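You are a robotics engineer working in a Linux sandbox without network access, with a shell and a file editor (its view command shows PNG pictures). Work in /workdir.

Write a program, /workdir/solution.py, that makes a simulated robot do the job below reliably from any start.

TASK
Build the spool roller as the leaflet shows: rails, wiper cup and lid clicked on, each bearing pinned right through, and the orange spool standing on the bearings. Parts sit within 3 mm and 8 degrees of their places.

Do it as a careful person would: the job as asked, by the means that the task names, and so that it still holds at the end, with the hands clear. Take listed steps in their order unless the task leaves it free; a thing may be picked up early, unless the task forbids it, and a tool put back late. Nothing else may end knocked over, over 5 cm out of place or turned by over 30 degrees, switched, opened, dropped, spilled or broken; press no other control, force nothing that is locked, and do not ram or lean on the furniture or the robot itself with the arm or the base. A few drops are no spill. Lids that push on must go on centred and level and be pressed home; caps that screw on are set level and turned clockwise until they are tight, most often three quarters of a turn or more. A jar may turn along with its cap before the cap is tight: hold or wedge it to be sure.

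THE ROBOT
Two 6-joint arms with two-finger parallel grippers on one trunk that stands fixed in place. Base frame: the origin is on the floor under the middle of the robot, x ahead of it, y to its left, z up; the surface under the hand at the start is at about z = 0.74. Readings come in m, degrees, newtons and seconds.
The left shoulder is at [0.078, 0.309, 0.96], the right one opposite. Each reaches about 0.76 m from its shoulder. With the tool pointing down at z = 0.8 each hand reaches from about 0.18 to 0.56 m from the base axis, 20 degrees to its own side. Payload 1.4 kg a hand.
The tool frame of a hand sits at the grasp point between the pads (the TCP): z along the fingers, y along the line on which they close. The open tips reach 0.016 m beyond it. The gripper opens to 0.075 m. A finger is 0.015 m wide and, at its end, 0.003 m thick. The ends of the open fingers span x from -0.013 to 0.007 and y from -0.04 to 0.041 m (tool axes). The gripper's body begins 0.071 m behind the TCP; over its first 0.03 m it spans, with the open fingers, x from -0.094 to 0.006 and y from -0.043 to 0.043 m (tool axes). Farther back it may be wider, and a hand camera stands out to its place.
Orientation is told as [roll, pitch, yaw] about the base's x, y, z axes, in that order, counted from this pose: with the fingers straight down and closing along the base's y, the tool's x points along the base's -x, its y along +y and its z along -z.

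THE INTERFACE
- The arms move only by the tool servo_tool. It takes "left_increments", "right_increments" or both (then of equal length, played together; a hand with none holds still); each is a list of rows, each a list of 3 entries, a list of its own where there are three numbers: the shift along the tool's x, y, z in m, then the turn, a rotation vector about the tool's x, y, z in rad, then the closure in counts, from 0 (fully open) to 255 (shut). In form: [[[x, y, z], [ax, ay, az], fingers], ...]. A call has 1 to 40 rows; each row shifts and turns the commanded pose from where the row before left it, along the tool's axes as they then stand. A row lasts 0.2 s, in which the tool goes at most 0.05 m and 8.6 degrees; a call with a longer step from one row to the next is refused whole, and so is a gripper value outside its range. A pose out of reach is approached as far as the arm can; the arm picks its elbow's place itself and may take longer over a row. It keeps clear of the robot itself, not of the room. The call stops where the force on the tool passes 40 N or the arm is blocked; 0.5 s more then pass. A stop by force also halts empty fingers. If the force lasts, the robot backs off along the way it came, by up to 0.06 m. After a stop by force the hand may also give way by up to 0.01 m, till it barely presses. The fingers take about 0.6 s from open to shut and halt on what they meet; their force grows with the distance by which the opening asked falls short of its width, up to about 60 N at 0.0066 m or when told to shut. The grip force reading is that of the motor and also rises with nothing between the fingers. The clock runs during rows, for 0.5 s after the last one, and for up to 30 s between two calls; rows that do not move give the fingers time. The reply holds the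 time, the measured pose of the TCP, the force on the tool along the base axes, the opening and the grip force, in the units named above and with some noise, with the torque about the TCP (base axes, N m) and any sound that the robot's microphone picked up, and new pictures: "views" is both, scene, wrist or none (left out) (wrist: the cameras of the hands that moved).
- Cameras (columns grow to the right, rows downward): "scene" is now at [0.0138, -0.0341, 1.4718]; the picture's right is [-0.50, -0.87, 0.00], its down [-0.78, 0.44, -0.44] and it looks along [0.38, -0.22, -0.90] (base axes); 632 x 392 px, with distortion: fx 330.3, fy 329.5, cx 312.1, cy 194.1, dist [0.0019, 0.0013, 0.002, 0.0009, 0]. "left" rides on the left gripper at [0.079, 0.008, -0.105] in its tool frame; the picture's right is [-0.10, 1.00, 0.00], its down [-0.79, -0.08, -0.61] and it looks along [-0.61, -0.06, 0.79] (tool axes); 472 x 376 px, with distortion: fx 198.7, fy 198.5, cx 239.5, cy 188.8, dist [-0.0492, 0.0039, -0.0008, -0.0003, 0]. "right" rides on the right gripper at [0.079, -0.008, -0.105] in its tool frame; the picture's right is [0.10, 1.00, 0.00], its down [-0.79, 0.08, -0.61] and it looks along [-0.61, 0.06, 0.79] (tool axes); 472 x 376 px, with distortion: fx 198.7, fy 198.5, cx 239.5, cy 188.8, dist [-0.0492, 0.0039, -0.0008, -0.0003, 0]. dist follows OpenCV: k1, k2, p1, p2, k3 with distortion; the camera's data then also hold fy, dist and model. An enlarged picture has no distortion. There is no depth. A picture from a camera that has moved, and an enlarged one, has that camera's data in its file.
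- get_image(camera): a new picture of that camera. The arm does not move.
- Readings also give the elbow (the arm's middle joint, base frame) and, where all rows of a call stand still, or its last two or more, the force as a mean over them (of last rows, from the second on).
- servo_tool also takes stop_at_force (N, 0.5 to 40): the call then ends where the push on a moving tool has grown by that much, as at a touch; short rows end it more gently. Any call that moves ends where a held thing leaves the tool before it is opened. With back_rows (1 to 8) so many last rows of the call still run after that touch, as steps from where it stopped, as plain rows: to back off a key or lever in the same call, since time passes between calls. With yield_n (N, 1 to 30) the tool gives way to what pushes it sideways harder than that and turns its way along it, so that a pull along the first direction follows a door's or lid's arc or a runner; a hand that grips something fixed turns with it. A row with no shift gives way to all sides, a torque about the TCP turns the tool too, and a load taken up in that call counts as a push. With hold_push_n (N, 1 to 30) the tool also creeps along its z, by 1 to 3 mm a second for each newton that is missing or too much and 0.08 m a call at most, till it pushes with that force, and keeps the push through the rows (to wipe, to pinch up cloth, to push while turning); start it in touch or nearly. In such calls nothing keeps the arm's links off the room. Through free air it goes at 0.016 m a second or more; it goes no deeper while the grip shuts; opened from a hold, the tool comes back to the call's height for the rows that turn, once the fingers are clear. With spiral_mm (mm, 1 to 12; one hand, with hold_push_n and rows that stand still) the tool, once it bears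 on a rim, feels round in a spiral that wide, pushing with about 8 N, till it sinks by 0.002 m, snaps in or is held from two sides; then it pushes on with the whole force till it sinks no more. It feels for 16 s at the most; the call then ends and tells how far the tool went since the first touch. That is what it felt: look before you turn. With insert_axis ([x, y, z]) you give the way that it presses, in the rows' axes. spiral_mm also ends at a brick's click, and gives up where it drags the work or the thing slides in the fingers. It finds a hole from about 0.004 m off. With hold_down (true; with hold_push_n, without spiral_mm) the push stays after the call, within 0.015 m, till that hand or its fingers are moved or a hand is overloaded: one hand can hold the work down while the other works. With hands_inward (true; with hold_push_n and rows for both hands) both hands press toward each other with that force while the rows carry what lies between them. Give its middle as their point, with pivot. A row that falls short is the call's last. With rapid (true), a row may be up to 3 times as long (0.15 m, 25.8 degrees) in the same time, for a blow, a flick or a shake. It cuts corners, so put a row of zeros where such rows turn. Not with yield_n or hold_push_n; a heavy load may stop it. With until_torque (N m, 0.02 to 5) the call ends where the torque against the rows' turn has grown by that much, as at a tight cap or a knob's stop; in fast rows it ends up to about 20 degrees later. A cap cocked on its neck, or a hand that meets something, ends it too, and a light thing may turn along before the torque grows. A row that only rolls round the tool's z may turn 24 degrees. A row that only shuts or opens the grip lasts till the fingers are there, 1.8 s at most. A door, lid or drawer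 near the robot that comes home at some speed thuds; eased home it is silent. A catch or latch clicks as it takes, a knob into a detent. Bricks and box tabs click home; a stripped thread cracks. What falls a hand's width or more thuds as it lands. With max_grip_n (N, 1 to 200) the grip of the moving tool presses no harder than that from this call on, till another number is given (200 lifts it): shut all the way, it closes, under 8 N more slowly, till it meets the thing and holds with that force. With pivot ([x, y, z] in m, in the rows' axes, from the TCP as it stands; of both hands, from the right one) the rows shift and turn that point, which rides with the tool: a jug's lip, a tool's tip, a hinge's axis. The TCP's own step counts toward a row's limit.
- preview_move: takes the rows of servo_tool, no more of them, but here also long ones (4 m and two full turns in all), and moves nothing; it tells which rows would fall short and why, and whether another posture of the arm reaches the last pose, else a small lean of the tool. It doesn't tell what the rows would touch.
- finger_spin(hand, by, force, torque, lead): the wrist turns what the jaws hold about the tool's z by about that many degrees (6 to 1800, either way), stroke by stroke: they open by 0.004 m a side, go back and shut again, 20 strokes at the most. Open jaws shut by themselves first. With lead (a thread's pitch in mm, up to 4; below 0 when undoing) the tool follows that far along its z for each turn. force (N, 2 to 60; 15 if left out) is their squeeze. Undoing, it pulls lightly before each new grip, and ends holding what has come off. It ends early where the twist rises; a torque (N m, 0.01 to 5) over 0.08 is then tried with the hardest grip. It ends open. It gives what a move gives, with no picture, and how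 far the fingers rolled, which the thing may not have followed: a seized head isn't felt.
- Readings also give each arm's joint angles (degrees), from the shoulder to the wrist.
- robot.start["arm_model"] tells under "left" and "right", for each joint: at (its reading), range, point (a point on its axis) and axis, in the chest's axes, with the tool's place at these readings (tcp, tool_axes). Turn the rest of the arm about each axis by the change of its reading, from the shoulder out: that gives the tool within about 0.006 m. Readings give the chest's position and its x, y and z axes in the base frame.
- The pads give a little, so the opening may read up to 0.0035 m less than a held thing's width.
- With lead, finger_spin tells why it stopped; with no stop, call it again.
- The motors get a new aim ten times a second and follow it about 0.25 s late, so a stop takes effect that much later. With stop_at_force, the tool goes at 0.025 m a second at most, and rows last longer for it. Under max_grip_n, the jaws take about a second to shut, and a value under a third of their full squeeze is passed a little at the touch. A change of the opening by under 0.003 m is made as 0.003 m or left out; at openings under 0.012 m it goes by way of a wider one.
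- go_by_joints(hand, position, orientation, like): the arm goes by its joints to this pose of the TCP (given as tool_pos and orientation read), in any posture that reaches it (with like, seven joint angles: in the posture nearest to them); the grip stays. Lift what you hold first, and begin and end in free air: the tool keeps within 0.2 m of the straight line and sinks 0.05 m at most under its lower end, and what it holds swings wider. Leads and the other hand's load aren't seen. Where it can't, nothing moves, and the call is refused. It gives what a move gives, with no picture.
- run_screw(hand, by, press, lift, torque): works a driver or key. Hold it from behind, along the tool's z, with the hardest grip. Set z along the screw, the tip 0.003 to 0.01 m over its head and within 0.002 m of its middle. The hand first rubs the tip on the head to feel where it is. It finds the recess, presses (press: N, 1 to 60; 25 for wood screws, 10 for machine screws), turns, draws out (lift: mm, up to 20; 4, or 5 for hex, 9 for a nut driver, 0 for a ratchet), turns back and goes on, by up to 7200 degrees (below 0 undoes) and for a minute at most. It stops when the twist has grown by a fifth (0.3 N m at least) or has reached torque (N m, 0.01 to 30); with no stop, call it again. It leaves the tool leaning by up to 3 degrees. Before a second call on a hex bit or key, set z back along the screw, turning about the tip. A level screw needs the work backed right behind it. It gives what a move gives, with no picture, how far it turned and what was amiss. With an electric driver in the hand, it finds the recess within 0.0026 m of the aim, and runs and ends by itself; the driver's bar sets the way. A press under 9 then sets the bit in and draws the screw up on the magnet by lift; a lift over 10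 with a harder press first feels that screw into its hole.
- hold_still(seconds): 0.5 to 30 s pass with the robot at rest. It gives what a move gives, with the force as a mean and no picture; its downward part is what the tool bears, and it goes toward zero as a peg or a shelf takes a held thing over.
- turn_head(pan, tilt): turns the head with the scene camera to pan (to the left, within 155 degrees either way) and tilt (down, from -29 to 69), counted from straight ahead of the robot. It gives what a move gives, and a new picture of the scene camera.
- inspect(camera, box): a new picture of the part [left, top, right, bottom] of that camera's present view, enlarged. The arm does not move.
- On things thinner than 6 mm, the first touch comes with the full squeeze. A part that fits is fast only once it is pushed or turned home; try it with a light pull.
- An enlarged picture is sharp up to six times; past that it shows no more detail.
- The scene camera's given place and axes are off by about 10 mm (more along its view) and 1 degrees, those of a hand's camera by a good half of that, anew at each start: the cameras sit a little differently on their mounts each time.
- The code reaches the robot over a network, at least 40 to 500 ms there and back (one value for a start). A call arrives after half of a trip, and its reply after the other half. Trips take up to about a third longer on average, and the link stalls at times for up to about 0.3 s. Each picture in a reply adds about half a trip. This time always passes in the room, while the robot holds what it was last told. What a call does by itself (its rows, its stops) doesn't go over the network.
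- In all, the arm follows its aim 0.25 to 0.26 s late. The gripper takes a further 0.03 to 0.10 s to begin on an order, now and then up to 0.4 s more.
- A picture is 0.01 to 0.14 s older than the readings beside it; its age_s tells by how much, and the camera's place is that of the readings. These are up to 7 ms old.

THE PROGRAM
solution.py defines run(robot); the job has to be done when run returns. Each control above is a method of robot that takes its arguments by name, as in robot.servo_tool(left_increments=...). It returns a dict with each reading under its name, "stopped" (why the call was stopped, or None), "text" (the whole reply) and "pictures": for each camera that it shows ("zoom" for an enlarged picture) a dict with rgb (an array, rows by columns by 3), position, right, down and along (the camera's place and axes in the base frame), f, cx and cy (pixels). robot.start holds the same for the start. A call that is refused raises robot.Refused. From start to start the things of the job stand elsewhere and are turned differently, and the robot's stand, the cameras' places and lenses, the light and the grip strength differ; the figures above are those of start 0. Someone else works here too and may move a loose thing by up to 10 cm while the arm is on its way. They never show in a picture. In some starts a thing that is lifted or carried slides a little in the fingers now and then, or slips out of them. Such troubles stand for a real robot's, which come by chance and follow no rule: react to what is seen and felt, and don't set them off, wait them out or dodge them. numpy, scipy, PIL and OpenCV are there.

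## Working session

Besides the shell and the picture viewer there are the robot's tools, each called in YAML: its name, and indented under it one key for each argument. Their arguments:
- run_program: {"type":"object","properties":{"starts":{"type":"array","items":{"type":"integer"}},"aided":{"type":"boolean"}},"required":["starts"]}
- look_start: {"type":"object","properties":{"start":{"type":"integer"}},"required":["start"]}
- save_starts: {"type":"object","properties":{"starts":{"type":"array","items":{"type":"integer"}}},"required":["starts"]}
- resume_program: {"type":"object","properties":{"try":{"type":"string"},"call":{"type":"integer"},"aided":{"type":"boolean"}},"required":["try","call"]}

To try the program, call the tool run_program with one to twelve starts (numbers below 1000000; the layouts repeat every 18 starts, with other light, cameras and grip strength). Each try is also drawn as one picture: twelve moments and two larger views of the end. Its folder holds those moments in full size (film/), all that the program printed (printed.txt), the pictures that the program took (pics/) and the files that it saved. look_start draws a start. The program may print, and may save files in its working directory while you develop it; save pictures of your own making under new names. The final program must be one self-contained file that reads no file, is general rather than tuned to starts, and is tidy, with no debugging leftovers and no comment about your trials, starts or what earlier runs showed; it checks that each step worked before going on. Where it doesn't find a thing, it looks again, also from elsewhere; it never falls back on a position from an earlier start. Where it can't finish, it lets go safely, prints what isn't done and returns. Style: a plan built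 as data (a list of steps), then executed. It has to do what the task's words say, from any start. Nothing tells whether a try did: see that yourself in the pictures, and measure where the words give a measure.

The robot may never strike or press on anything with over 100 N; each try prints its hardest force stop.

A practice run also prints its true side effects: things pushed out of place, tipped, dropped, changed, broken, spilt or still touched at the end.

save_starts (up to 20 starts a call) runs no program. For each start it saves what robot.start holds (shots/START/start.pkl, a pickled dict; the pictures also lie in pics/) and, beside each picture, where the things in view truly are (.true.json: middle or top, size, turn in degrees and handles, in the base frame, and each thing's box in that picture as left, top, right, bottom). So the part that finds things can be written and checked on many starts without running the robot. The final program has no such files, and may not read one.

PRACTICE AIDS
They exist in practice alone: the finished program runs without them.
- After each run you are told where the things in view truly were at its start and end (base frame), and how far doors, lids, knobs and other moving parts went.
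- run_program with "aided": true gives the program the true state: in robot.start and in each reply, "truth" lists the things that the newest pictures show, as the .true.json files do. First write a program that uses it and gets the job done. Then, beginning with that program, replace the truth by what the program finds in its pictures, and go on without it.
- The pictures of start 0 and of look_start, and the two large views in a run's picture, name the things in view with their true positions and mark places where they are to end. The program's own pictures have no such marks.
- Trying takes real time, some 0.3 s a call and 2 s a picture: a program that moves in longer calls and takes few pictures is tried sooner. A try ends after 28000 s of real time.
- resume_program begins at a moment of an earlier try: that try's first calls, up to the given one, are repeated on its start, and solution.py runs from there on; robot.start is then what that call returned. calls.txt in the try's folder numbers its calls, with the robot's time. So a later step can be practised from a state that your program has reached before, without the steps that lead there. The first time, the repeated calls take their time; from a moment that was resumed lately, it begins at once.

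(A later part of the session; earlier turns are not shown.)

```bash
cd /workdir && cat src/p7_job.py | head -420
```

```text
# ---------------------------------------------------------------- the job

WIDE, CLOSE = 1.3, 2.4      # enlargements of the hand cameras' pictures
SEEN = 0.42                 # the least share of the edges that have to be found of the work or of a held part
RECOGNISED = 0.58           # the same for a single part that may well not be there
ATTEMPTS = 8


class Bench:
    """What is known of the things on the bench."""

    def __init__(self):
        self.origin = self.bounds = self.base = None
        self.fixtures, self.holders, self.loose = [], [], []
        self.built = {}         # for each filled seat, its part's pose in the base plate's frame
        self.pending = None     # the filled seat whose part is not yet known to be home
        self.mirages = []       # points where a hand came for a part and did not find it

    def seated(self, seat):
        return seat.kind.shape, self.base @ self.built[seat]

    def assembly(self, but=None):
        if self.base is None:
            return []
        return [(BASE.shape, self.base), *(self.seated(seat) for seat in self.built if seat is not but)]

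    def bodies(self, but=None, holders=True):
        loose = [part.body for part in self.loose if part is not but]
        return self.assembly(but) + loose + self.fixtures + self.holders * holders

    def where(self, seat):
        return apply(self.base, seat.pose[:3, 3])

    def way_in(self, seat):
        return self.base[:3, :3] @ seat.way_in

    def offset(self, seat):
        """The mm by which a part is off its seat, in the base plate's frame."""
        return (self.built[seat] - seat.pose)[:3, 3] / MM

    def stands_out(self, seat):
        return max(0.0, -self.offset(seat) @ seat.way_in)

    def set_offset(self, seat, offset):
        self.built[seat] = pose(self.built[seat][:3, :3], seat.pose[:3, 3] + offset * MM)

    def take_off(self, seat):
        self.pending = None
        return Part(seat.kind, self.base @ self.built.pop(seat))

    def refit_base(self, view, others, point, millimetres, degrees):
        """Follows the base plate, which is free to slide on the mat."""
        others = others + ([self.seated(self.pending)] if self.pending else [])
        found = fit(view, self.assembly(self.pending), others, pose(p=point),
                    spread((millimetres, millimetres, 0.01), (0.01, 0.01, degrees)))
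        if found.match > SEEN:
            self.base = found.change @ self.base
        return found.match > SEEN

    def find_base(self, view):
        """Looks for the base plate where it was last seen, and then all round there."""
        last = self.base
        for x, y in sorted(product(range(-105, 106, 35), repeat=2), key=lambda xy: np.hypot(*xy)):
            self.base = shift(x, y) @ last
            if self.refit_base(view, [], self.base[:3, 3], 14, 8):
                return True
        self.base = last
        return False

    def search(self, view, wanted, hiding, patience):
        """Takes in the wanted parts that the view shows, and strikes them off the list. It passes over
        the points where a part has been sought in vain more often than it has patience for."""
        bounds = self.bounds + [(-0.025, -0.1), (0.03, 0.15)]
        ruled_out = [p for p in self.mirages if sum(np.linalg.norm(p - q) < 14 * MM for q in self.mirages) > patience]
        for find in find_parts(view, wanted, self.bodies(holders=False) + hiding, bounds, ruled_out):
            log("  found", find.part.kind.name, find.part.middle / MM, "%.2f" % find.score, "z", find.part.pose[:3, 2])  #D
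            wanted.remove(find.part.kind)
            self.holders += [holder for holder in find.holders
                             if not any(is_near(holder[1], T, 10, 360) for _, T in self.holders)]
            if find.part.kind is BASE:
                self.base = find.part.pose
            else:
                self.loose.append(find.part)


class Job:
    def __init__(self, robot):
        self.robot, self.bench = robot, Bench()
        self.arms = [Arm(robot, side) for side in SIDES]
        self.carry = None       # the carry whose part is in a hand
        self.fitter = None      # the arm that last left a part on the work

    # ---- getting about

    def other(self, arm):
        return self.arms[arm is self.arms[0]]

    def load(self, arm):
        """What an arm holds, in its tool's frame; a soft part is as narrow as the fingers leave it."""
        carry = self.carry
        if carry is None or carry.arm is not arm:
            return []
        squashed = np.diag([1, np.clip((arm.gap + 1.4) / carry.grip.width, 0.5, 1), 1, 1])
        return [(carry.part.kind.shape, squashed @ carry.grip.hold)]

    def in_the_way(self, arm):
        """What rides in front of a hand's camera."""
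        return [arm.hand(), *((shape, arm.pose @ hold) for shape, hold in self.load(arm))]

    def check_grip(self):
        if self.carry and self.carry.arm.gap < 0.45 * self.carry.grip.width:
            lost, self.carry = self.carry, None
            lost.arm.burden = 0
            raise Trouble(f"the {lost.part.kind.name} has left the fingers")

    def travel(self, arm, T):
        for _ in range(2):
            arm.get_in_step()
            bodies = self.bench.bodies() + [self.other(arm).hand(True)]
            done = arm.follow(way_through_air(arm, T, self.load(arm), bodies))
            self.check_grip()
            if done:
                return
        if not is_near(arm.pose, T, 20, 8):
            raise Trouble("the arm was stopped on its way")

    def park(self, arm):
        T = pose(p=(0.26, 0.45 * SIDES[arm.side], TABLE + 0.22)) @ FINGERS_DOWN
        if not is_near(arm.pose, T, 30, 10):
            self.travel(arm, T)

    def close_in(self, arm, choose, stand_off, measure):
        """Stands off from a chosen pose and measures there, until the choice stays the same."""
        last = None
        for _ in range(4):
            T = choose()[1]
            if T is None:
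                raise Trouble("the hand has no room")
            if last is not None and is_near(last, T, 7, 11):
                return T
            self.travel(arm, stand_off(T))
            measure()
            last = T
        raise Trouble("the pictures do not agree")

    def reach_in(self, arm, T, point, tolerance):
        """Brings the open fingers round a part, and draws them back if they meet something."""
        if not (arm.settle(T @ shift(z=-16), point, 1.8, 2) and arm.settle(T, point, tolerance, 4)):
            arm.move(T @ shift(z=-BACK_OFF))
            raise Trouble("the fingers have met something")

    # ---- looking

    def look(self, arm, point, zoom=WIDE):
        view = arm.look(point, zoom)
        arm.take_bearings(view, self.bench.origin, self.bench.bodies())
        return view

    def head_view(self, pan):
        bench = self.bench
        overview, view = bench_view(self.robot, pan)
        first = not bench.fixtures
        T = locate_on_mat(view, np.zeros(2) if first else bench.origin, 0.04 if first else 0.015)
        if T is None:
            return None
        if first:
            bench.origin = (view.eye - T[:3, 3])[:2]
            T = moved(T, np.r_[bench.origin, 0])
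        overview.T = view.T = T
        keep_head(view)  #D
        if first:
            bench.bounds = mat_bounds(view)
            bench.fixtures.append(find_leaflet(overview, bench.bounds))
        return view

    def survey(self):
        """Finds the base plate and the parts that are still to be fitted: with the head's camera, and
        then with the hands' cameras if something is missing."""
        bench, based = self.bench, False
        for arm in self.arms:
            self.park(arm)
        wanted = [BASE] * (bench.base is None) + [seat.kind for seat in PLAN if seat not in bench.built]
        if self.carry:
            wanted.remove(self.carry.part.kind)
        bench.loose = []
        for pan in (0, 20, -20):
            view = self.head_view(pan)
            if view is not None and (based or bench.base is None or bench.find_base(view)):
                bench.search(view, wanted, [], 0)
                based = bench.base is not None
            if based and not wanted:
                break
        if not based:
            raise Trouble("the base plate is not to be seen")
        for arm in self.arms:
            if not arm.sightings:
                self.calibrate(arm)
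        for arm in self.arms:
            for x, y in ((-120, 40), (40, 40), (-90, 170), (60, 170)):
                if wanted:
                    target = apply(bench.base, np.array((x, y * SIDES[arm.side], 0)) * MM)
                    self.travel(arm, vantage(arm, target, 150 + 50 * (SPOOL in wanted), (15, 0, 0), bench.bodies()))
                    bench.search(self.look(arm, target, 1.2), wanted, self.in_the_way(arm), 1)
            self.park(arm)

    def calibrate(self, arm):
        """Learns where the hand's camera sits and how the arm's readings err."""
        arm.set_fingers(WIDE_OPEN)
        mounted = False
        for height, turned in ((160, (10, 0, 10)), (120, (8, -10, -35)), (110, (25, 10, 45))):
            self.travel(arm, vantage(arm, self.bench.base[:3, 3], height, turned, self.bench.bodies()))
            mounted = mounted or arm.find_fingers()
            if mounted:
                view = self.look(arm, apply(arm.pose, 0.11 * EZ))
                fit(view, self.bench.assembly(), [arm.hand()], self.bench.base, spread((3, 3, 0.01), (0.01, 0.01, 1)))  #D
        self.park(arm)
        if not arm.sightings:
            raise Trouble(f"the {arm.side} hand's camera cannot read the mat")

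    def look_at_work(self, arm, point, zoom=WIDE):
        view = self.look(arm, point, zoom)
        if self.load(arm):
            self.check_load(view)
        if not self.bench.refit_base(view, self.in_the_way(arm), point, 3, 2):
            raise Trouble("the work is not where it was")
        return view

    def measure_load(self, view):
        """Measures how far the held part has slid and swung between the pads; tells whether that worked."""
        carry, arm, kind = self.carry, self.carry.arm, self.carry.part.kind
        if kind.mirrors:
            return True
        down = unit(-arm.pose[2, :3] * (1, 0, 1))
        pads = shift(z=8) @ pose(np.c_[np.cross(EY, down), EY, down])
        frame = arm.pose @ pads
        hand, (_, held) = self.in_the_way(arm)
        turns = (0.4, 3, 1.5 if kind is PIN else 0.4)
        firm, slid = (fit_part(view, kind, held, [hand], frame, spread((mm, 0.3, mm), turns)) for mm in (1.5, 6))
        found = slid if slid.match > firm.match + 0.08 else firm
        if found.match > SEEN:
            slide = untwist(inv(frame) @ found.change @ frame) * (1, 0, 1, 0, 1, kind is PIN)
            carry.grip = replace(carry.grip, hold=pads @ twist(slide) @ inv(pads) @ carry.grip.hold)
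        return found.match > SEEN

    def check_load(self, view):
        if not self.measure_load(view):
            raise Trouble(f"the {self.carry.part.kind.name} sits badly in the fingers")

    def find_socket(self):
        """Shows the underside of the held part to the other hand, and notes how its socket is turned."""
        carry, holder, viewer = self.carry, self.carry.arm, self.other(self.carry.arm)
        spot = np.array((max(self.bench.bounds[0, 0] + 0.08, 0.34), 0, TABLE))
        shown, looking = meeting(holder, viewer, carry.grip.hold, spot, self.bench.bodies())
        viewer.set_fingers(WIDE_OPEN)
        self.travel(holder, shown)
        self.travel(viewer, looking)
        held = holder.pose @ carry.grip.hold
        view = viewer.look(held[:3, 3], 4.5)
        self.park(viewer)
        seen = fit(view, self.in_the_way(holder)[1:], [holder.hand()], held, spread((5, 5, 7), (1, 1, 0.01))).change @ held
        socket, poses = socket_shape(), seen @ turn(EZ, range(0, 90, 2))
        tangents = socket.tangents @ np.swapaxes(poses[:, :3, :3], 1, 2)
        support = edge_support(view, apply(poses, socket.points), tangents, 3)
        seen = poses[support.argmax()]
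        found = fit(view, [(socket, seen)], [], seen, spread((0.4, 0.4, 0.01), (0.01, 0.01, 4)))
        if found.match < SEEN:
            raise Trouble("the socket is not to be seen")
        R = (inv(held) @ found.change @ seen)[:2, :2]
        key = np.degrees(np.arctan2(R[1, 0] - R[0, 1], R[0, 0] + R[1, 1]))
        log("  key %.1f" % key, "support %.2f" % support.max())  #D
        carry.grip = replace(carry.grip, hold=carry.grip.hold @ turn(EZ, (key + 45) % 90 - 45))

    def measure_seat(self, arm, seat):
        """The mm by which a picture shows a part off its seat, or None if it does not show it there."""
        bench = self.bench
        middle = apply(bench.seated(seat)[1], seat.kind.centre)
        distance = np.linalg.norm((arm.pose @ arm.mount)[:3, 3] - middle)
        view = self.look_at_work(arm, middle, max(WIDE, distance / (0.135 if seat.kind.size > 0.1 else 0.1)))
        T = bench.seated(seat)[1]
        found = fit_part(view, seat.kind, T, bench.assembly(seat) + [arm.hand()], pose(bench.base[:3, :3], middle),
                         spread((1.5, 4.5 if seat.pinched else 1.5, 1.5), 2))
        offset = (inv(bench.base) @ found.change @ T - seat.pose)[:3, 3] / MM
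        log("  seated?", seat.name, "match %.2f" % found.match, offset)  #D
        deeper = max(0, offset @ seat.way_in)
        return offset - seat.way_in * deeper if found.match > RECOGNISED and deeper < max(2, seat.play) else None

    def check_seat(self, arm, seat):
        """Measures a part on its seat from where the hand is, and from elsewhere if it seems amiss."""
        bench, offsets = self.bench, []
        near = np.linalg.norm(arm.pose[:3, 3] - bench.where(seat)) < 0.12
        for turned in [None] * int(near) + [(15, 0, 0), (20, 0, 50), (20, 0, -40)]:
            if turned:
                self.travel(arm, vantage(arm, bench.where(seat), 110, turned, bench.bodies()))
            offset = self.measure_seat(arm, seat)
            if offset is not None:
                offsets.append(offset)
                if seat.pinched or np.linalg.norm(offset) < seat.play:
                    break
        if not offsets:
            bench.take_off(seat)
            raise Trouble(f"the {seat.kind.name} is not on its seat")
        bench.set_offset(seat, min(offsets, key=np.linalg.norm))

    # ---- taking and leaving

    def plan(self, seat):
        """The next carry towards a seat: straight there if that is easy, or else by way of a stop."""
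        bench, arms = self.bench, self.arms
        parts = [(part, bench.bodies(part)) for part in bench.loose if part.kind is seat.kind]
        best = cheapest_carry(plan_carry(arms, part, seat, bench.base, [], bodies) for part, bodies in parts)
        if best is None or best.cost > 7:
            options = [(part, free_spots(arms, part, bench.bounds, bodies), bodies) for part, bodies in parts]
            best = cheapest_carry([best, *(plan_carry(arms, part, seat, bench.base, spots, bodies)
                                           for part, spots, bodies in options)])
            best = best or cheapest_carry(plan_toppling(arms, *option) for option in options)
        if best is None:
            raise Trouble(f"no {seat.kind.name} " + ("can be reached" if parts else "is to be seen"))
        log("  plan", best.arm.side, "cost %.1f" % best.cost, best.part.middle / MM, "stop", None if best.stop is None else best.stop[:3, 3] / MM)  #D
        return best

    def pick(self, carry):
        arm, part, g, kind = carry.arm, carry.part, carry.grip, carry.part.kind
        others = self.bench.bodies(part)

        def measure():
            view = self.look(arm, part.middle, WIDE if kind.size > 0.1 else 1.8)
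            near = [body for body in others if np.linalg.norm(body[1][:3, 3] - part.middle) < 0.13]
            found = fit_part(view, kind, part.pose, near + [arm.hand()], pose(p=part.middle),
                             spread((3, 3, 0.4), (0.4, 0.4, 4)))
            log("  pick look", kind.name, "match %.2f" % found.match, (apply(found.change, part.middle) - part.middle) / MM)  #D
            if found.match < RECOGNISED:
                self.bench.mirages.append(part.middle)
                raise Trouble(f"the {kind.name} is not where it was")
            part.pose = found.change @ part.pose

        self.park(self.other(arm))
        arm.set_fingers(g.width + 2 * SLACK)
        T = self.close_in(arm, lambda: best_pick(arm, kind, part.pose, g, others, kind.rolls),
                          lambda T: T @ shift(z=-LOOK_BACK), measure)
        self.reach_in(arm, T, T[:3, 3], 1.0)
        hold = moved(g.hold, apply(inv(arm.pose), T[:3, 3]) * (1, 0, 1))
        arm.set_fingers(0, kind.squeeze)
        log("  gripped gap %.1f" % arm.gap, "tilt %.0f" % angle(T[:3, 2], -EZ))  #D
        if not -3 - 5 * (kind.squeeze < 30) < arm.gap - g.width < 1.5:
            self.let_go(arm, max(g.width, arm.gap), part)
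            raise Trouble(f"the fingers did not get the {kind.name}")
        self.bench.loose.remove(part)
        self.carry, carry.grip, arm.burden = carry, replace(g, hold=hold), kind.weight
        arm.move(moved(arm.pose, LIFT * MM * EZ))
        self.check_grip()

    def let_go(self, arm, width, thing):
        """Opens the fingers round a loose part or a seat's part, and draws the hand back."""
        self.carry, arm.burden = None, 0
        arm.set_fingers(widest_opening(arm.pose, width, self.bench.bodies(thing)), arm.squeeze)
        arm.is_free()
        arm.move(arm.pose @ shift(z=-BACK_OFF), 0.5)

    def set_down(self):
        """Leaves the held part at its carry's stop, or else at the handiest free spot or where it came from."""
        carry, arm, part, kind = self.carry, self.carry.arm, self.carry.part, self.carry.part.kind
        bodies, stop = self.bench.bodies(), carry.stop
        if stop is None or best_pick(arm, kind, stop, carry.grip, bodies)[1] is None:
            stop = min([part.pose, *stopping_places(kind, free_spots([arm], part, self.bench.bounds, bodies))],
                       key=lambda place: best_pick(arm, kind, place, carry.grip, bodies)[0] + 5 * (place is part.pose))
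        middle = apply(stop, kind.centre)
        self.park(self.other(arm))
        T = self.close_in(arm, lambda: best_pick(arm, kind, stop, carry.grip, bodies),
                          lambda T: moved(T, LIFT * MM * EZ), lambda: self.measure_load(self.look(arm, middle)))
        arm.settle(moved(T, 5 * MM * EZ), middle, 2, 2)
        arm.press(T, -(1.2 + kind.weight) * EZ, middle, 3)
        self.check_grip()
        part.pose = moved(T @ carry.grip.hold, arm.miss(T, middle) * (MM, MM, 0))
        log("  set down", kind.name, arm.miss(T, middle))  #D
        self.bench.loose.append(part)
        self.let_go(arm, carry.grip.width, part)
        if carry.topples:
            self.survey()

    # ---- fitting

    def line_up(self, seat):
        """Brings the held part to the mouth of its seat; gives the tool's pose for the part being home."""
        bench, carry, arm = self.bench, self.carry, self.carry.arm
        T = self.close_in(arm, lambda: best_fitting(arm, seat, bench.base, carry.grip, bench.bodies()),
                          lambda T: moved(T, seat.stand_off(bench.base)),
                          lambda: self.look_at_work(arm, bench.where(seat)))
        place, point = T @ carry.grip.hold, bench.where(seat)
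        arm.settle(moved(T, -bench.way_in(seat) * (seat.travel + 4) * MM), point, 1.5, 2)
        self.check_grip()
        view = arm.look(point, 1.5 if seat.kind.size > 0.1 else CLOSE)
        self.check_load(view)
        found = fit(view, bench.assembly(), self.in_the_way(arm), pose(p=point), spread((1, 1, 0.8), (0.2, 0.2, 0.3)))
        if found.match < SEEN:
            raise Trouble("the work is not where it was")
        arm.correct(view, found.change)
        return place @ inv(carry.grip.hold)

    def insert(self, seat, T):
        """Feeds the held part in, and presses it until it snaps if it has to; tells whether it got there."""
        arm, point, way = self.carry.arm, self.bench.where(seat), self.bench.way_in(seat)
        goal, clicks = 3 if seat.clicks else seat.let_go + 1.2, arm.clicks + 1
        done = arm.feed(T, point, way, seat.travel - seat.lead, goal, 4 * seat.keyed)
        self.check_grip()
        if done and seat.clicks:
            done = arm.click(T, point, way, clicks) or -arm.miss(T, point) @ way < seat.play
        elif done:
            arm.press(arm.pose, 0.6 * way - arm.burden * EZ, point, 2)
        log("  insert", seat.name, done, "left %.1f" % (-arm.miss(T, point) @ way), "clicks", arm.clicks)  #D
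        if not done:
            arm.move(moved(T, -way * (seat.travel + 8) * MM), 0.5)
        return done

    def fit_on(self, seat):
        carry, arm, bench = self.carry, self.carry.arm, self.bench
        self.park(self.other(arm))
        if seat.keyed:
            self.find_socket()
        for _ in range(3):
            T = self.line_up(seat)
```

```bash
cd /workdir && sed -n 420,570p src/p7_job.py
```

```text
            T = self.line_up(seat)
            if self.insert(seat, T):
                break
        else:
            raise Trouble(f"the {seat.kind.name} does not go in")
        bench.built[seat], bench.pending, self.fitter = inv(bench.base) @ T @ carry.grip.hold, seat, arm
        if seat.pinched:
            bench.set_offset(seat, seat.way_in * (arm.miss(T, bench.where(seat)) @ bench.way_in(seat)))
        self.let_go(arm, carry.grip.width, seat)

    def pinch(self, seat, attempt):
        """Drives a started pin home between the fingertips, so that nothing pushes the rail over."""
        bench, home, squeeze = self.bench, RAIL_WIDTH + PIN_HEAD, min(6 + 6 * attempt, 18)

        def choose(arm):
            return best_pinch(arm, seat, bench.base, bench.stands_out(seat), 1.2 * attempt, bench.bodies(seat))

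        def measure():
            offset = self.measure_seat(arm, seat)
            if offset is not None:
                bench.set_offset(seat, offset)

        arm = self.fitter = min(self.arms, key=lambda arm: choose(arm)[0] + (arm is not self.fitter))
        log("  pinch with", arm.side, [round(choose(a)[0], 1) for a in self.arms])  #D
        self.park(self.other(arm))
        arm.set_fingers(home + bench.stands_out(seat) + 10, squeeze)
        T = self.close_in(arm, lambda: choose(arm), lambda T: T @ shift(z=-18), measure)
        out = bench.stands_out(seat)
        if arm.gap < home + out + 7:
            arm.set_fingers(home + out + 10, squeeze)
        self.reach_in(arm, T, bench.where(seat), (2, 2, 0.9))
        lefts = np.linspace(out, 0, int(out / 4) + 2)
        for left, step in zip(lefts, np.diff(lefts, prepend=out)):
            risen = arm.miss(T, bench.where(seat)) * EZ
            arm.set_fingers(home + left - 1, squeeze, -(bench.way_in(seat) * step + risen) / 2 * MM)
            log("   pinch gap %.1f" % arm.gap, arm.miss(T, bench.where(seat)))  #D
        arm.set_fingers(0, squeeze)
        log("  pinched", seat.name, "gap %.1f" % arm.gap, "clicks", arm.clicks)  #D
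        bench.set_offset(seat, -seat.way_in * max(arm.gap - home, 0))
        self.let_go(arm, max(arm.gap, home), seat)

    def press_again(self, seat):
        """Takes hold of a part where it sits on the work, if a hand can, and presses it until it snaps."""
        bench, point, others = self.bench, self.bench.where(seat), self.bench.bodies(seat)
        options = [(*best_fitting(arm, seat, bench.base, g, others), arm, g)
                   for arm in self.arms for g in seat.kind.grips if g.for_fitting]
        _, T, arm, g = min(options, key=lambda option: option[0])
        log("  press again", seat.name, T is not None)  #D
        if T is None:
            return
        self.park(self.other(arm))
        arm.set_fingers(widest_opening(T, g.width, others))
        T = self.close_in(arm, lambda: best_fitting(arm, seat, bench.base, g, bench.bodies(seat)),
                          lambda T: T @ shift(z=-BACK_OFF), lambda: self.look_at_work(arm, point))
        self.reach_in(arm, T, point, 1.0)
        arm.set_fingers(0, seat.kind.squeeze)
        arm.click(T, point, bench.way_in(seat), arm.clicks + 1)
        self.let_go(arm, g.width, seat)

    def secure(self, seat):
        """Drives the part that was left on a seat further until a picture shows it home, and presses on
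        again what was not heard to snap in, or was heard to pop off. Tells whether the seat is done."""
        bench = self.bench
        for attempt in range(4):
            if seat.pinched:
                self.pinch(seat, attempt)
            elif attempt:
                self.press_again(seat)
            self.check_seat(self.fitter, seat)
            if np.linalg.norm(bench.offset(seat)) < seat.play:
                break
            if not (seat.pinched or seat.clicks):
                bench.loose.append(bench.take_off(seat))
                return False
        else:
            raise Trouble(f"the {seat.kind.name} does not go home")
        bench.set_offset(seat, 0 * EZ)
        clicked = [other for other in bench.built if other.clicks]
        for other in sorted(clicked, key=lambda other: np.linalg.norm(bench.where(other) - bench.where(seat)))[:2]:
            if sum(arm.clicks for arm in self.arms) < seat.clicks:
                self.press_again(other)
        if sum(arm.clicks for arm in self.arms) < seat.clicks:
            print(f"{seat.name}: a part there may not be clicked on")
            log("TROUBLE unclicked", seat.name)  #D
        bench.pending = None
        return True

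    # ---- the steps

    def advance(self, seat):
        """Takes the next action towards filling a seat; tells whether it is filled."""
        if seat in self.bench.built:
            return self.secure(seat)
        if self.carry is None:
            self.pick(self.plan(seat))
        elif self.carry.stop is not None or self.carry.mishaps > 1:
            self.set_down()
        else:
            self.fit_on(seat)
        return False

    def do(self, seat):
        """Carries out one step of the plan, looking about afresh after each mishap."""
        for arm in self.arms:
            arm.clicks = 0
        for attempt in range(ATTEMPTS):
            checkpoint(self, seat.name)  #D
            try:
                if attempt or self.bench.base is None:
                    self.survey()
                if any(self.advance(seat) for _ in range(10)):
                    return True
            except (Trouble, self.robot.Refused) as trouble:
                print(f"{seat.name}: {trouble}")
                log("TROUBLE", seat.name, trouble)  #D
                if self.carry:
                    self.carry.mishaps += 1
        return False

    def lower_and_let_go(self):
        """Lowers the held part straight down until it rests on something, and leaves it there."""
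        carry, arm = self.carry, self.carry.arm
        height = apply(arm.pose @ carry.grip.hold, carry.part.kind.shape.skin)[:, 2].min() - TABLE
        for T in moved(arm.pose, -np.outer(np.arange(0, height + 4 * MM, 4 * MM), EZ)):
            if not arm.move(T):
                break
        self.let_go(arm, carry.grip.width, None)

    def finish(self):
        """Leaves nothing in the fingers, and the hands clear of the bench."""
        for way_out in (self.set_down, self.set_down, self.lower_and_let_go):
            with suppress(Trouble, self.robot.Refused):
                if self.carry:
                    way_out()
        for arm in self.arms:
            with suppress(Trouble, self.robot.Refused):
                self.park(arm)


def run(robot):
    robot = Counted(robot)  #D
    job = Job(robot)
    steps = list(PLAN)
    while steps and job.do(steps[0]):
        steps.pop(0)
    job.finish()
    print("Not done: " + ", ".join(seat.name for seat in steps) if steps else "The spool roller is built.")
    log("END", len(steps), "left; t", DBG["t"], "calls", DBG["calls"], "cpu %.0f" % time.process_time(), "strains", np.percentile(DBG["strains"], (50, 90, 99, 100)))  #D
```

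```bash
cd /workdir && cat src/p3_arm.py
```

```text
# ---------------------------------------------------------------- arms

STIFFNESS = np.array([80, 80, 80, 10, 10, 10.0])                  # N m per radian of each joint
FRICTION = np.radians([0.28, 0.25, 0.13, 0.15, 0.25, 0.25])        # how far each joint trails its aim
PLAY = np.radians(0.13)                                            # slack in the first joint's gear
SAG = np.array([0, -0.02, 0.03, -0.05, 0, 0])                      # flex per metre of lever
ERROR_SIZES = np.r_[[0.04] * 6, [0.015] * 3, [0.012] * 2, spread(1.2, 0.5)]
FINGERS_DOWN = turn(EY, 180)
REAL_JOINTS = [0, 1, 3, 4, 5, 6]
WIDE_OPEN = 75
STRIDE = 2.5                                                       # mm that a part is fed in at a time
MOST_STRAIN = 12                                                   # mm that it may stay behind its aim
HARDEST_PUSH = 32                                                  # newtons


def dragged(drag, step):
    """Where joints stand within their friction, from -1 to 1, after a step."""
    return drag + (np.sign(step) - drag) * (1 - np.exp(-(step / np.radians(0.4)) ** 2))


class Chain:
    """An arm's nominal kinematics, with the joints counted alike for both arms."""

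    def __init__(self, model, chest):
        axes, points = (np.array(model[key])[REAL_JOINTS] for key in ("axis", "point"))
        mirror = np.sign(axes[0, 2])
        self.signs, self.zero = np.array([mirror, 1, 1, 1, mirror, mirror]), np.array([0, 0, 0, 0, 90, 0])
        self.low, self.high = np.sort(np.radians(self.signs * (np.array(model["range"])[REAL_JOINTS].T - self.zero)), 0)
        self.origin = np.array(chest) + np.r_[points[0, :2], points[1, 2]]
        wrist = points[4] + axes[4] * ((points[3] - points[4]) @ axes[4])
        links = np.diff([np.r_[points[0, :2], points[1, 2]], *points[1:4], wrist], axis=0)
        self.lengths = np.linalg.norm(links, axis=1)
        self.bend = np.radians(model["at"][1] + model["at"][3] - angle(links[2], EZ))
        self.tip = np.array(model["tool_axes"]) @ (model["tcp"] - wrist)

    def reading(self, q):
        return np.insert(np.degrees(q) * self.signs + self.zero, 2, 0).tolist()

    def frames(self, q):
        """The tool's pose, and a point on and the direction of each joint's axis."""
        q = np.moveaxis(np.asarray(q), -1, 0)[..., None]
        out, side = np.cos(q[0]) * EX + np.sin(q[0]) * EY, np.cos(q[0]) * EY - np.sin(q[0]) * EX
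        points = [self.origin + 0 * out]
        for length, pitch in zip(self.lengths, (np.pi / 2, q[1], q[1] + q[2] - self.bend, q[1] + q[2] + q[3])):
            points.append(points[-1] + length * (np.sin(pitch) * out + np.cos(pitch) * EZ))
        R = spin(q[0] * EZ) @ spin(pitch * EY) @ spin(q[4] * EX)
        axes = [EZ + 0 * out, side, side, side, R[..., 0], R[..., 2]]
        R = R @ spin(q[5] * EZ)
        return pose(R, points[-1] + R @ self.tip), np.stack(points + points[-1:], -2), np.stack(axes, -2)

    def forward(self, q):
        return self.frames(q)[0]

    def levers(self, q, point=None):
        """How the tool's centre, or another point of it, moves with each joint."""
        T, points, axes = self.frames(q)
        return np.cross(axes, (T[..., :3, 3] if point is None else point)[..., None, :] - points)

    def inverse(self, T):
        """The joints for poses of the tool; not a number where the arm is too short."""
        wrist = T[..., :3, 3] - T[..., :3, :3] @ self.tip - self.origin
        heading = np.arctan2(wrist[..., 1], wrist[..., 0])
        R = spin(-heading[..., None] * EZ) @ T[..., :3, :3]
        pitch = np.arctan2(R[..., 0, 2], R[..., 2, 2]) % (2 * np.pi)
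        offset, upper, fore, hand = self.lengths
        out = np.hypot(wrist[..., 0], wrist[..., 1]) - offset - hand * np.sin(pitch)
        up = wrist[..., 2] - hand * np.cos(pitch)
        cosine = (out ** 2 + up ** 2 - upper ** 2 - fore ** 2) / (2 * upper * fore)
        elbow = np.arccos(np.where(np.abs(cosine) < 0.985, cosine, np.nan))
        shoulder = np.arctan2(out, up) - np.arctan2(fore * np.sin(elbow), upper + fore * np.cos(elbow))
        return np.stack([heading, shoulder, elbow + self.bend, pitch - shoulder - elbow - self.bend,
                         -np.arcsin(R[..., 1, 2].clip(-1, 1)), np.arctan2(R[..., 1, 0], R[..., 1, 1])], -1)

    def room(self, q):
        """Degrees left to the nearest joint limit."""
        return np.nan_to_num(np.degrees(np.minimum(q - self.low, self.high - q).min(-1)), nan=-90)


class Arm:
    """One arm with its camera. Poses are the true ones, in the frame that the mat gives."""

    def __init__(self, robot, side):
        self.robot, self.side, self.picture = robot, side, robot.start["pictures"][side]
        self.chain = Chain(robot.start["arm_model"][side], robot.start["chest position"])
        self.q = self.aim = self.motors = self.chain.inverse(self.read_pose(robot.start))
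        self.given_mount = inv(self.read_pose(robot.start)) @ camera_pose(self.picture)
        self.mount, self.cast = self.given_mount, None
        self.errors, self.local, self.sightings = np.zeros(len(ERROR_SIZES)), np.eye(4), []
        self.drag = np.zeros(6)
        self.bias = np.zeros(6)         # how far each joint rests from its aim, friction aside
        self.burden = 0                 # the weight in newtons of what the hand holds
        self.closure, self.gap, self.squeeze, self.in_step = 0, WIDE_OPEN, 200, False
        self.clicks = 0                 # how many more snaps than pops it has heard

    # ---- where the arm is

    def read_pose(self, reply):
        R = Rotation.from_euler("xyz", reply[self.side + "_orientation"], degrees=True).as_matrix()
        return pose(R, reply[self.side + "_tool_pos"]) @ FINGERS_DOWN

    def note(self, motors):
        q = np.r_[np.clip(self.q[0], motors[0] - PLAY, motors[0] + PLAY), motors[1:]]
        self.drag, self.q, self.motors = dragged(self.drag, q - self.q), q, motors

    def listen(self, reply):
        heard = str(reply.get("heard"))
        self.clicks += heard.count("snap") - heard.count("pop")

    def read(self, reply):
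        self.note(self.chain.inverse(self.read_pose(reply)))
        self.gap = reply[self.side + "_finger_gap"] / MM
        self.listen(reply)
        log_reply(self, reply)  #D

    def flex(self, q, errors):
        return errors[:6] + (SAG + np.r_[0, errors[6:9], 0, 0]) * self.chain.levers(q)[..., 2]

    def model(self, q, errors):
        return moved(self.chain.forward(q + self.flex(q, errors)), np.r_[errors[9:11], 0]) @ twist(errors[11:])

    def pose_at(self, q):
        return self.model(q, self.errors) @ self.local

    @property
    def pose(self):
        return self.pose_at(self.q)

    def miss(self, T, point):
        """The mm by which a point that rides with the tool is off the place that it has at the pose T."""
        return (apply(self.pose @ inv(T), point) - point) / MM

    def joints_for(self, T):
        true = self.chain.inverse(moved(T @ inv(twist(self.errors[11:]) @ self.local), -np.r_[self.errors[9:11], 0]))
        safe = np.nan_to_num(true)
        return true - self.flex(safe - self.flex(safe, self.errors), self.errors)

    def strain(self, offsets):
        """The mm by which offsets of the joints would shift the tool."""
        return np.linalg.norm(offsets @ self.chain.levers(self.q)) / MM

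    def lean_into(self, q, force, point=None):
        """How far the joints' aims must lie beyond them for the tool to press with a force."""
        return self.chain.levers(np.nan_to_num(q), point) @ force / STIFFNESS

    def lag(self, q, drag):
        """How far the joints stay behind their aims for their friction and the hand's burden."""
        return FRICTION * drag + self.lean_into(q, self.burden * EZ)

    def learn(self, seen):
        """Takes in a sighting of the tool's true pose and fits the arm's errors to all sightings."""
        self.sightings.append((self.q, seen))
        joints, poses = map(np.array, zip(*self.sightings[-40:]))
        for _ in range(3):
            trials = self.errors + 1e-5 * np.eye(len(self.errors) + 1, len(self.errors), -1)
            misses = np.array([untwist(inv(self.model(joints, e)) @ poses) for e in trials]) / spread(0.8, 0.2)
            miss, J = misses[0].ravel(), (misses[1:] - misses[0]).reshape(len(self.errors), -1).T / 1e-5
            weights = 1 / np.sqrt(1 + (miss / 3) ** 2)
            self.errors = self.errors - np.linalg.solve(J.T * weights @ J + np.diag(ERROR_SIZES ** -2),
                                                        J.T * weights @ miss + self.errors / ERROR_SIZES ** 2)
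        self.local = inv(self.model(self.q, self.errors)) @ seen

    # ---- looking

    def look(self, point, zoom):
        direction = apply(inv(self.pose @ self.mount), point)
        reply = self.robot.inspect(camera=self.side, box=picture_box(self.picture, direction, zoom))
        view = View(reply["pictures"]["zoom"], self.cast)
        self.cast = view.cast
        self.listen(reply)
        self.note(self.chain.inverse(view.T @ inv(self.given_mount)))
        view.T = self.pose @ self.mount
        keep_view(view, self, reply)  #D
        return view

    def take_bearings(self, view, origin, landmarks):
        """Corrects the view and the arm's pose by the mat's lines. While the arm is little known,
        landmarks tell which of the mat's cells is which."""
        unknown = len(self.sightings) < 3
        T = locate_on_mat(view, origin, (15 if unknown else 5) * MM)
        if T is None:
            return
        if unknown:
            points, tangents = visible_edges(view, landmarks, [self.hand()])
            if len(points) < 100:
                return
            view.T, steps = T, CELL * np.array([(x, y, 0) for x, y in product(range(-2, 3), repeat=2)])
            support = edge_support(view, points - steps[:, None], tangents, 2)
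            log("   cell", steps[support.argmax()], np.sort(support)[-3:])  #D
            T = moved(T, steps[support.argmax()])
        view.T = T
        self.learn(T @ inv(self.mount))
        log("   learn", self.side, "local", untwist(self.local) / spread(1, 1))  #D

    def correct(self, view, change):
        """Takes it that things which seem to have changed so in the view have not, but the hand has."""
        view.T = inv(change) @ view.T
        self.local = self.local @ inv(self.pose) @ inv(change) @ self.pose

    def hand(self, whole=False):
        return hand_shape(round(self.gap), whole), self.pose

    def find_fingers(self):
        """Measures where the camera sits, from the outline of the open fingers."""
        view = self.look(apply(self.pose, -8 * MM * EZ), 2.2)
        frame = pose(view.T[:3, :3], self.pose[:3, 3])
        found = fit(view, [(finger_outline(self.gap), self.pose)], [], frame, spread((4, 4, 7), 0.3), seeds=8)
        if found.match > 0.6:
            self.mount = inv(found.change @ self.pose) @ view.T
        return found.match > 0.6

    # ---- moving

    def play(self, aims, pace=1.0, **options):
        """Leads the joints' aims through a list of postures; tells whether all of it was played."""
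        if np.isnan(aims).any():
            return False
        rows, last = [], self.chain.forward(self.aim)
        for aim in aims:
            aim = np.clip(aim, self.chain.low + 0.01, self.chain.high - 0.01)
            way = np.linspace(self.aim, aim, 9)
            steps = untwist(inv(self.chain.forward(way[:-1])) @ self.chain.forward(way[1:])) / spread(30, 6.5)
            count = int(8 * np.linalg.norm(steps.reshape(-1, 3), axis=1).max() / pace) + 1
            for T in self.chain.forward(np.linspace(self.aim, aim, count + 1)[1:]):
                step = untwist(inv(last) @ T).tolist()
                rows.append([step[:3], step[3:], self.closure])
                last = T
            self.aim = aim
        for first in range(0, len(rows), 40):
            reply = self.robot.servo_tool(**{self.side + "_increments": rows[first:first + 40]}, **options)
            self.read(reply)
            if reply["stopped"] or " short" in reply["text"]:
                self.aim, self.bias, self.in_step = self.q, np.zeros(6), False
                return False
        return True

    def get_in_step(self):
        """After a stop the robot's own aim is only roughly known: in free air, gives it a new one."""
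        if self.in_step:
            return
        aim = np.clip(self.q, self.chain.low + 0.03, self.chain.high - 0.03)
        T = self.chain.forward(aim) @ inv(FINGERS_DOWN)
        with suppress(self.robot.Refused):
            self.read(self.robot.go_by_joints(
                hand=self.side, position=T[:3, 3].tolist(), like=self.chain.reading(aim),
                orientation=Rotation.from_matrix(T[:3, :3]).as_euler("xyz", degrees=True).tolist()))
            self.aim, self.bias, self.in_step = aim, np.zeros(6), True

    def aims_along(self, way):
        """Aims that carry the joints through the postures in spite of their lag."""
        aims, q, drag = [], self.q, self.drag
        for goal in way:
            drag = dragged(drag, goal - q)
            self.bias = self.bias * np.exp(-self.strain(goal - q) / 120)
            aims.append(goal + self.bias + self.lag(goal, drag))
            q = goal
        return aims

    def is_free(self):
        """Learns by how much the joints stay behind their aims; tells whether that is as little as in free air."""
        behind = self.aim - self.q - self.lag(self.q, self.drag)
        free = self.strain(behind) < MOST_STRAIN
        self.bias = behind * free
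        DBG['strains'].append(self.strain(behind))  #D
        if not free: log("   held up", behind @ self.chain.levers(self.q) / MM)  #D
        return free

    def follow(self, way, pace=1.0):
        """Goes through postures in free air; tells whether nothing held the arm up."""
        return self.play(self.aims_along(way), pace) and self.is_free()

    def move(self, T, pace=1.0):
        """Moves the tool along a straight line."""
        start = self.pose
        x = untwist(inv(start) @ T)
        count = int(max(np.linalg.norm(x[:3]) / (12 * MM), np.linalg.norm(x[3:]) / 0.08)) + 1
        way = self.joints_for(start @ twist(np.linspace(0, 1, count + 1)[1:, None] * x))
        if self.chain.room(way).min() < -1.5:
            raise Trouble("a straight move leaves the arm's reach")
        return self.follow(way, pace)

    def aim_shifted(self, offset):
        return self.aim + np.diff(self.joints_for(moved(self.pose, [0 * offset, offset])), axis=0)[0]

    def nudge(self, offset):
        aim = self.aim_shifted(0.7 * offset)
        heading = np.sign(aim[0] - self.aim[0]) * min(1, abs(aim[0] - self.aim[0]) / np.radians(0.06))
        aim[0] += 0.7 * (PLAY * heading - abs(heading) * (self.motors[0] - self.q[0]))
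        return self.play([aim]) and self.is_free()

    def settle(self, T, point, tolerance, tries):
        """Moves to a pose and corrects until a point there is within the tolerance (mm along x, y, z).
        Tells whether the way was free."""
        free = is_near(self.pose, T, 2.5, 0.8) or self.move(T)
        for _ in range(tries):
            miss = self.miss(T, point)
            log("   settle", miss)  #D
            if not free or np.linalg.norm(miss / tolerance) < 1:
                break
            free = self.nudge(-miss * MM)
        return free

    def feed(self, T, point, way, rim, goal, twisting=0):
        """Feeds a held part along a way towards the pose T, in short steps that each steer it back
        onto the line. Where it sticks it is wiggled, and then drawn back and tried anew. The part
        enters at rim mm from T. Tells whether it has come to about goal mm from T."""
        ring = circle((0, 0, 0), way, 1, 5)
        fading = np.minimum(1, np.arange(8, 0, -1) / 4)[:, None]
        stalls = steered = tries = 0
        for k in range(60):
            miss = self.miss(T, point)
            left, strain = -miss @ way, self.strain(self.aim - self.q - self.bias - self.lag(self.q, 0))
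            outside = left > rim - 1.2
            log("   feed left %.1f" % left, miss + left * way, "strain %.1f" % strain, "stalls", stalls, "rot", untwist(self.pose @ inv(T))[3:] * 57.3)  #D
            if left < goal + (1.2 + 0.5 * tries) * (stalls > 1):
                return True
            if strain > MOST_STRAIN or stalls > (2 if outside else 6):
                rim, stalls, steered, tries = max(rim, left - 0.5), 0, 0, tries + 1
                if tries > 4 or not self.move(moved(T, -way * (left + 3.5) * MM)):
                    break
                continue
            astray = left > rim + 0.8 and np.linalg.norm(miss + left * way) > 0.8 and steered < 4
            step = 1.2 if outside and stalls else min(STRIDE, left - goal + 1.5)
            if astray or stalls and strain > 0.6 * MOST_STRAIN:
                step = 0.3
            here, ahead = self.joints_for(moved(T, -np.outer((left, left - step), way) * MM))
            aims = [self.aim + 0.6 * (here - self.q) + ahead - here]
            if stalls:
                wiggle = ring[(np.arange(8) + k) % 5] * fading
                poses = moved(self.chain.forward(aims[0]), wiggle * min(4, 1.5 + stalls) * MM)
                aims = [*self.chain.inverse(poses @ turn(EZ, twisting * wiggle @ ring[0])), *aims]
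            if not self.play(aims):
                break
            reached = -self.miss(T, point) @ way
            stalls = stalls + 1 if reached < rim + 0.8 and left - reached < (0.8 if stalls else 0.4 * step) else 0
            steered += astray
        return -self.miss(T, point) @ way < goal + 2.5

    def press(self, T, force, point, steps=1):
        """Aims at a pose, and beyond it so that a point there presses with a force."""
        q = self.joints_for(T)
        goal = self.aims_along([q])[0] + self.lean_into(q, force, point)
        return self.play(np.linspace(self.aim, goal, steps + 1)[1:])

    def click(self, T, point, way, clicks):
        """Presses harder and harder until it has heard so many clicks, and eases off; tells whether it has."""
        for force in range(5, HARDEST_PUSH + 1, 3):
            if self.clicks >= clicks or not self.press(T, way * force, point, 2):
                break
            log("   press", force, self.miss(T, point), DBG["last"][self.side + "_ft_force"])  #D
        self.press(T, 0 * way, point, 4)
        return self.clicks >= clicks

    def set_fingers(self, gap, squeeze=200, offset=0 * EZ):
        """Brings the fingers to a gap in mm (0 shuts them), with at most the squeeze in newtons,
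        while the hand shifts by the offset."""
        self.closure = round(255 * (1 - min(gap, WIDE_OPEN) / WIDE_OPEN))
        options = {"max_grip_n": squeeze} if squeeze != self.squeeze else {}
        self.squeeze = squeeze
        self.play([self.aim_shifted(offset) if offset.any() else self.aim] * 2, **options)
```

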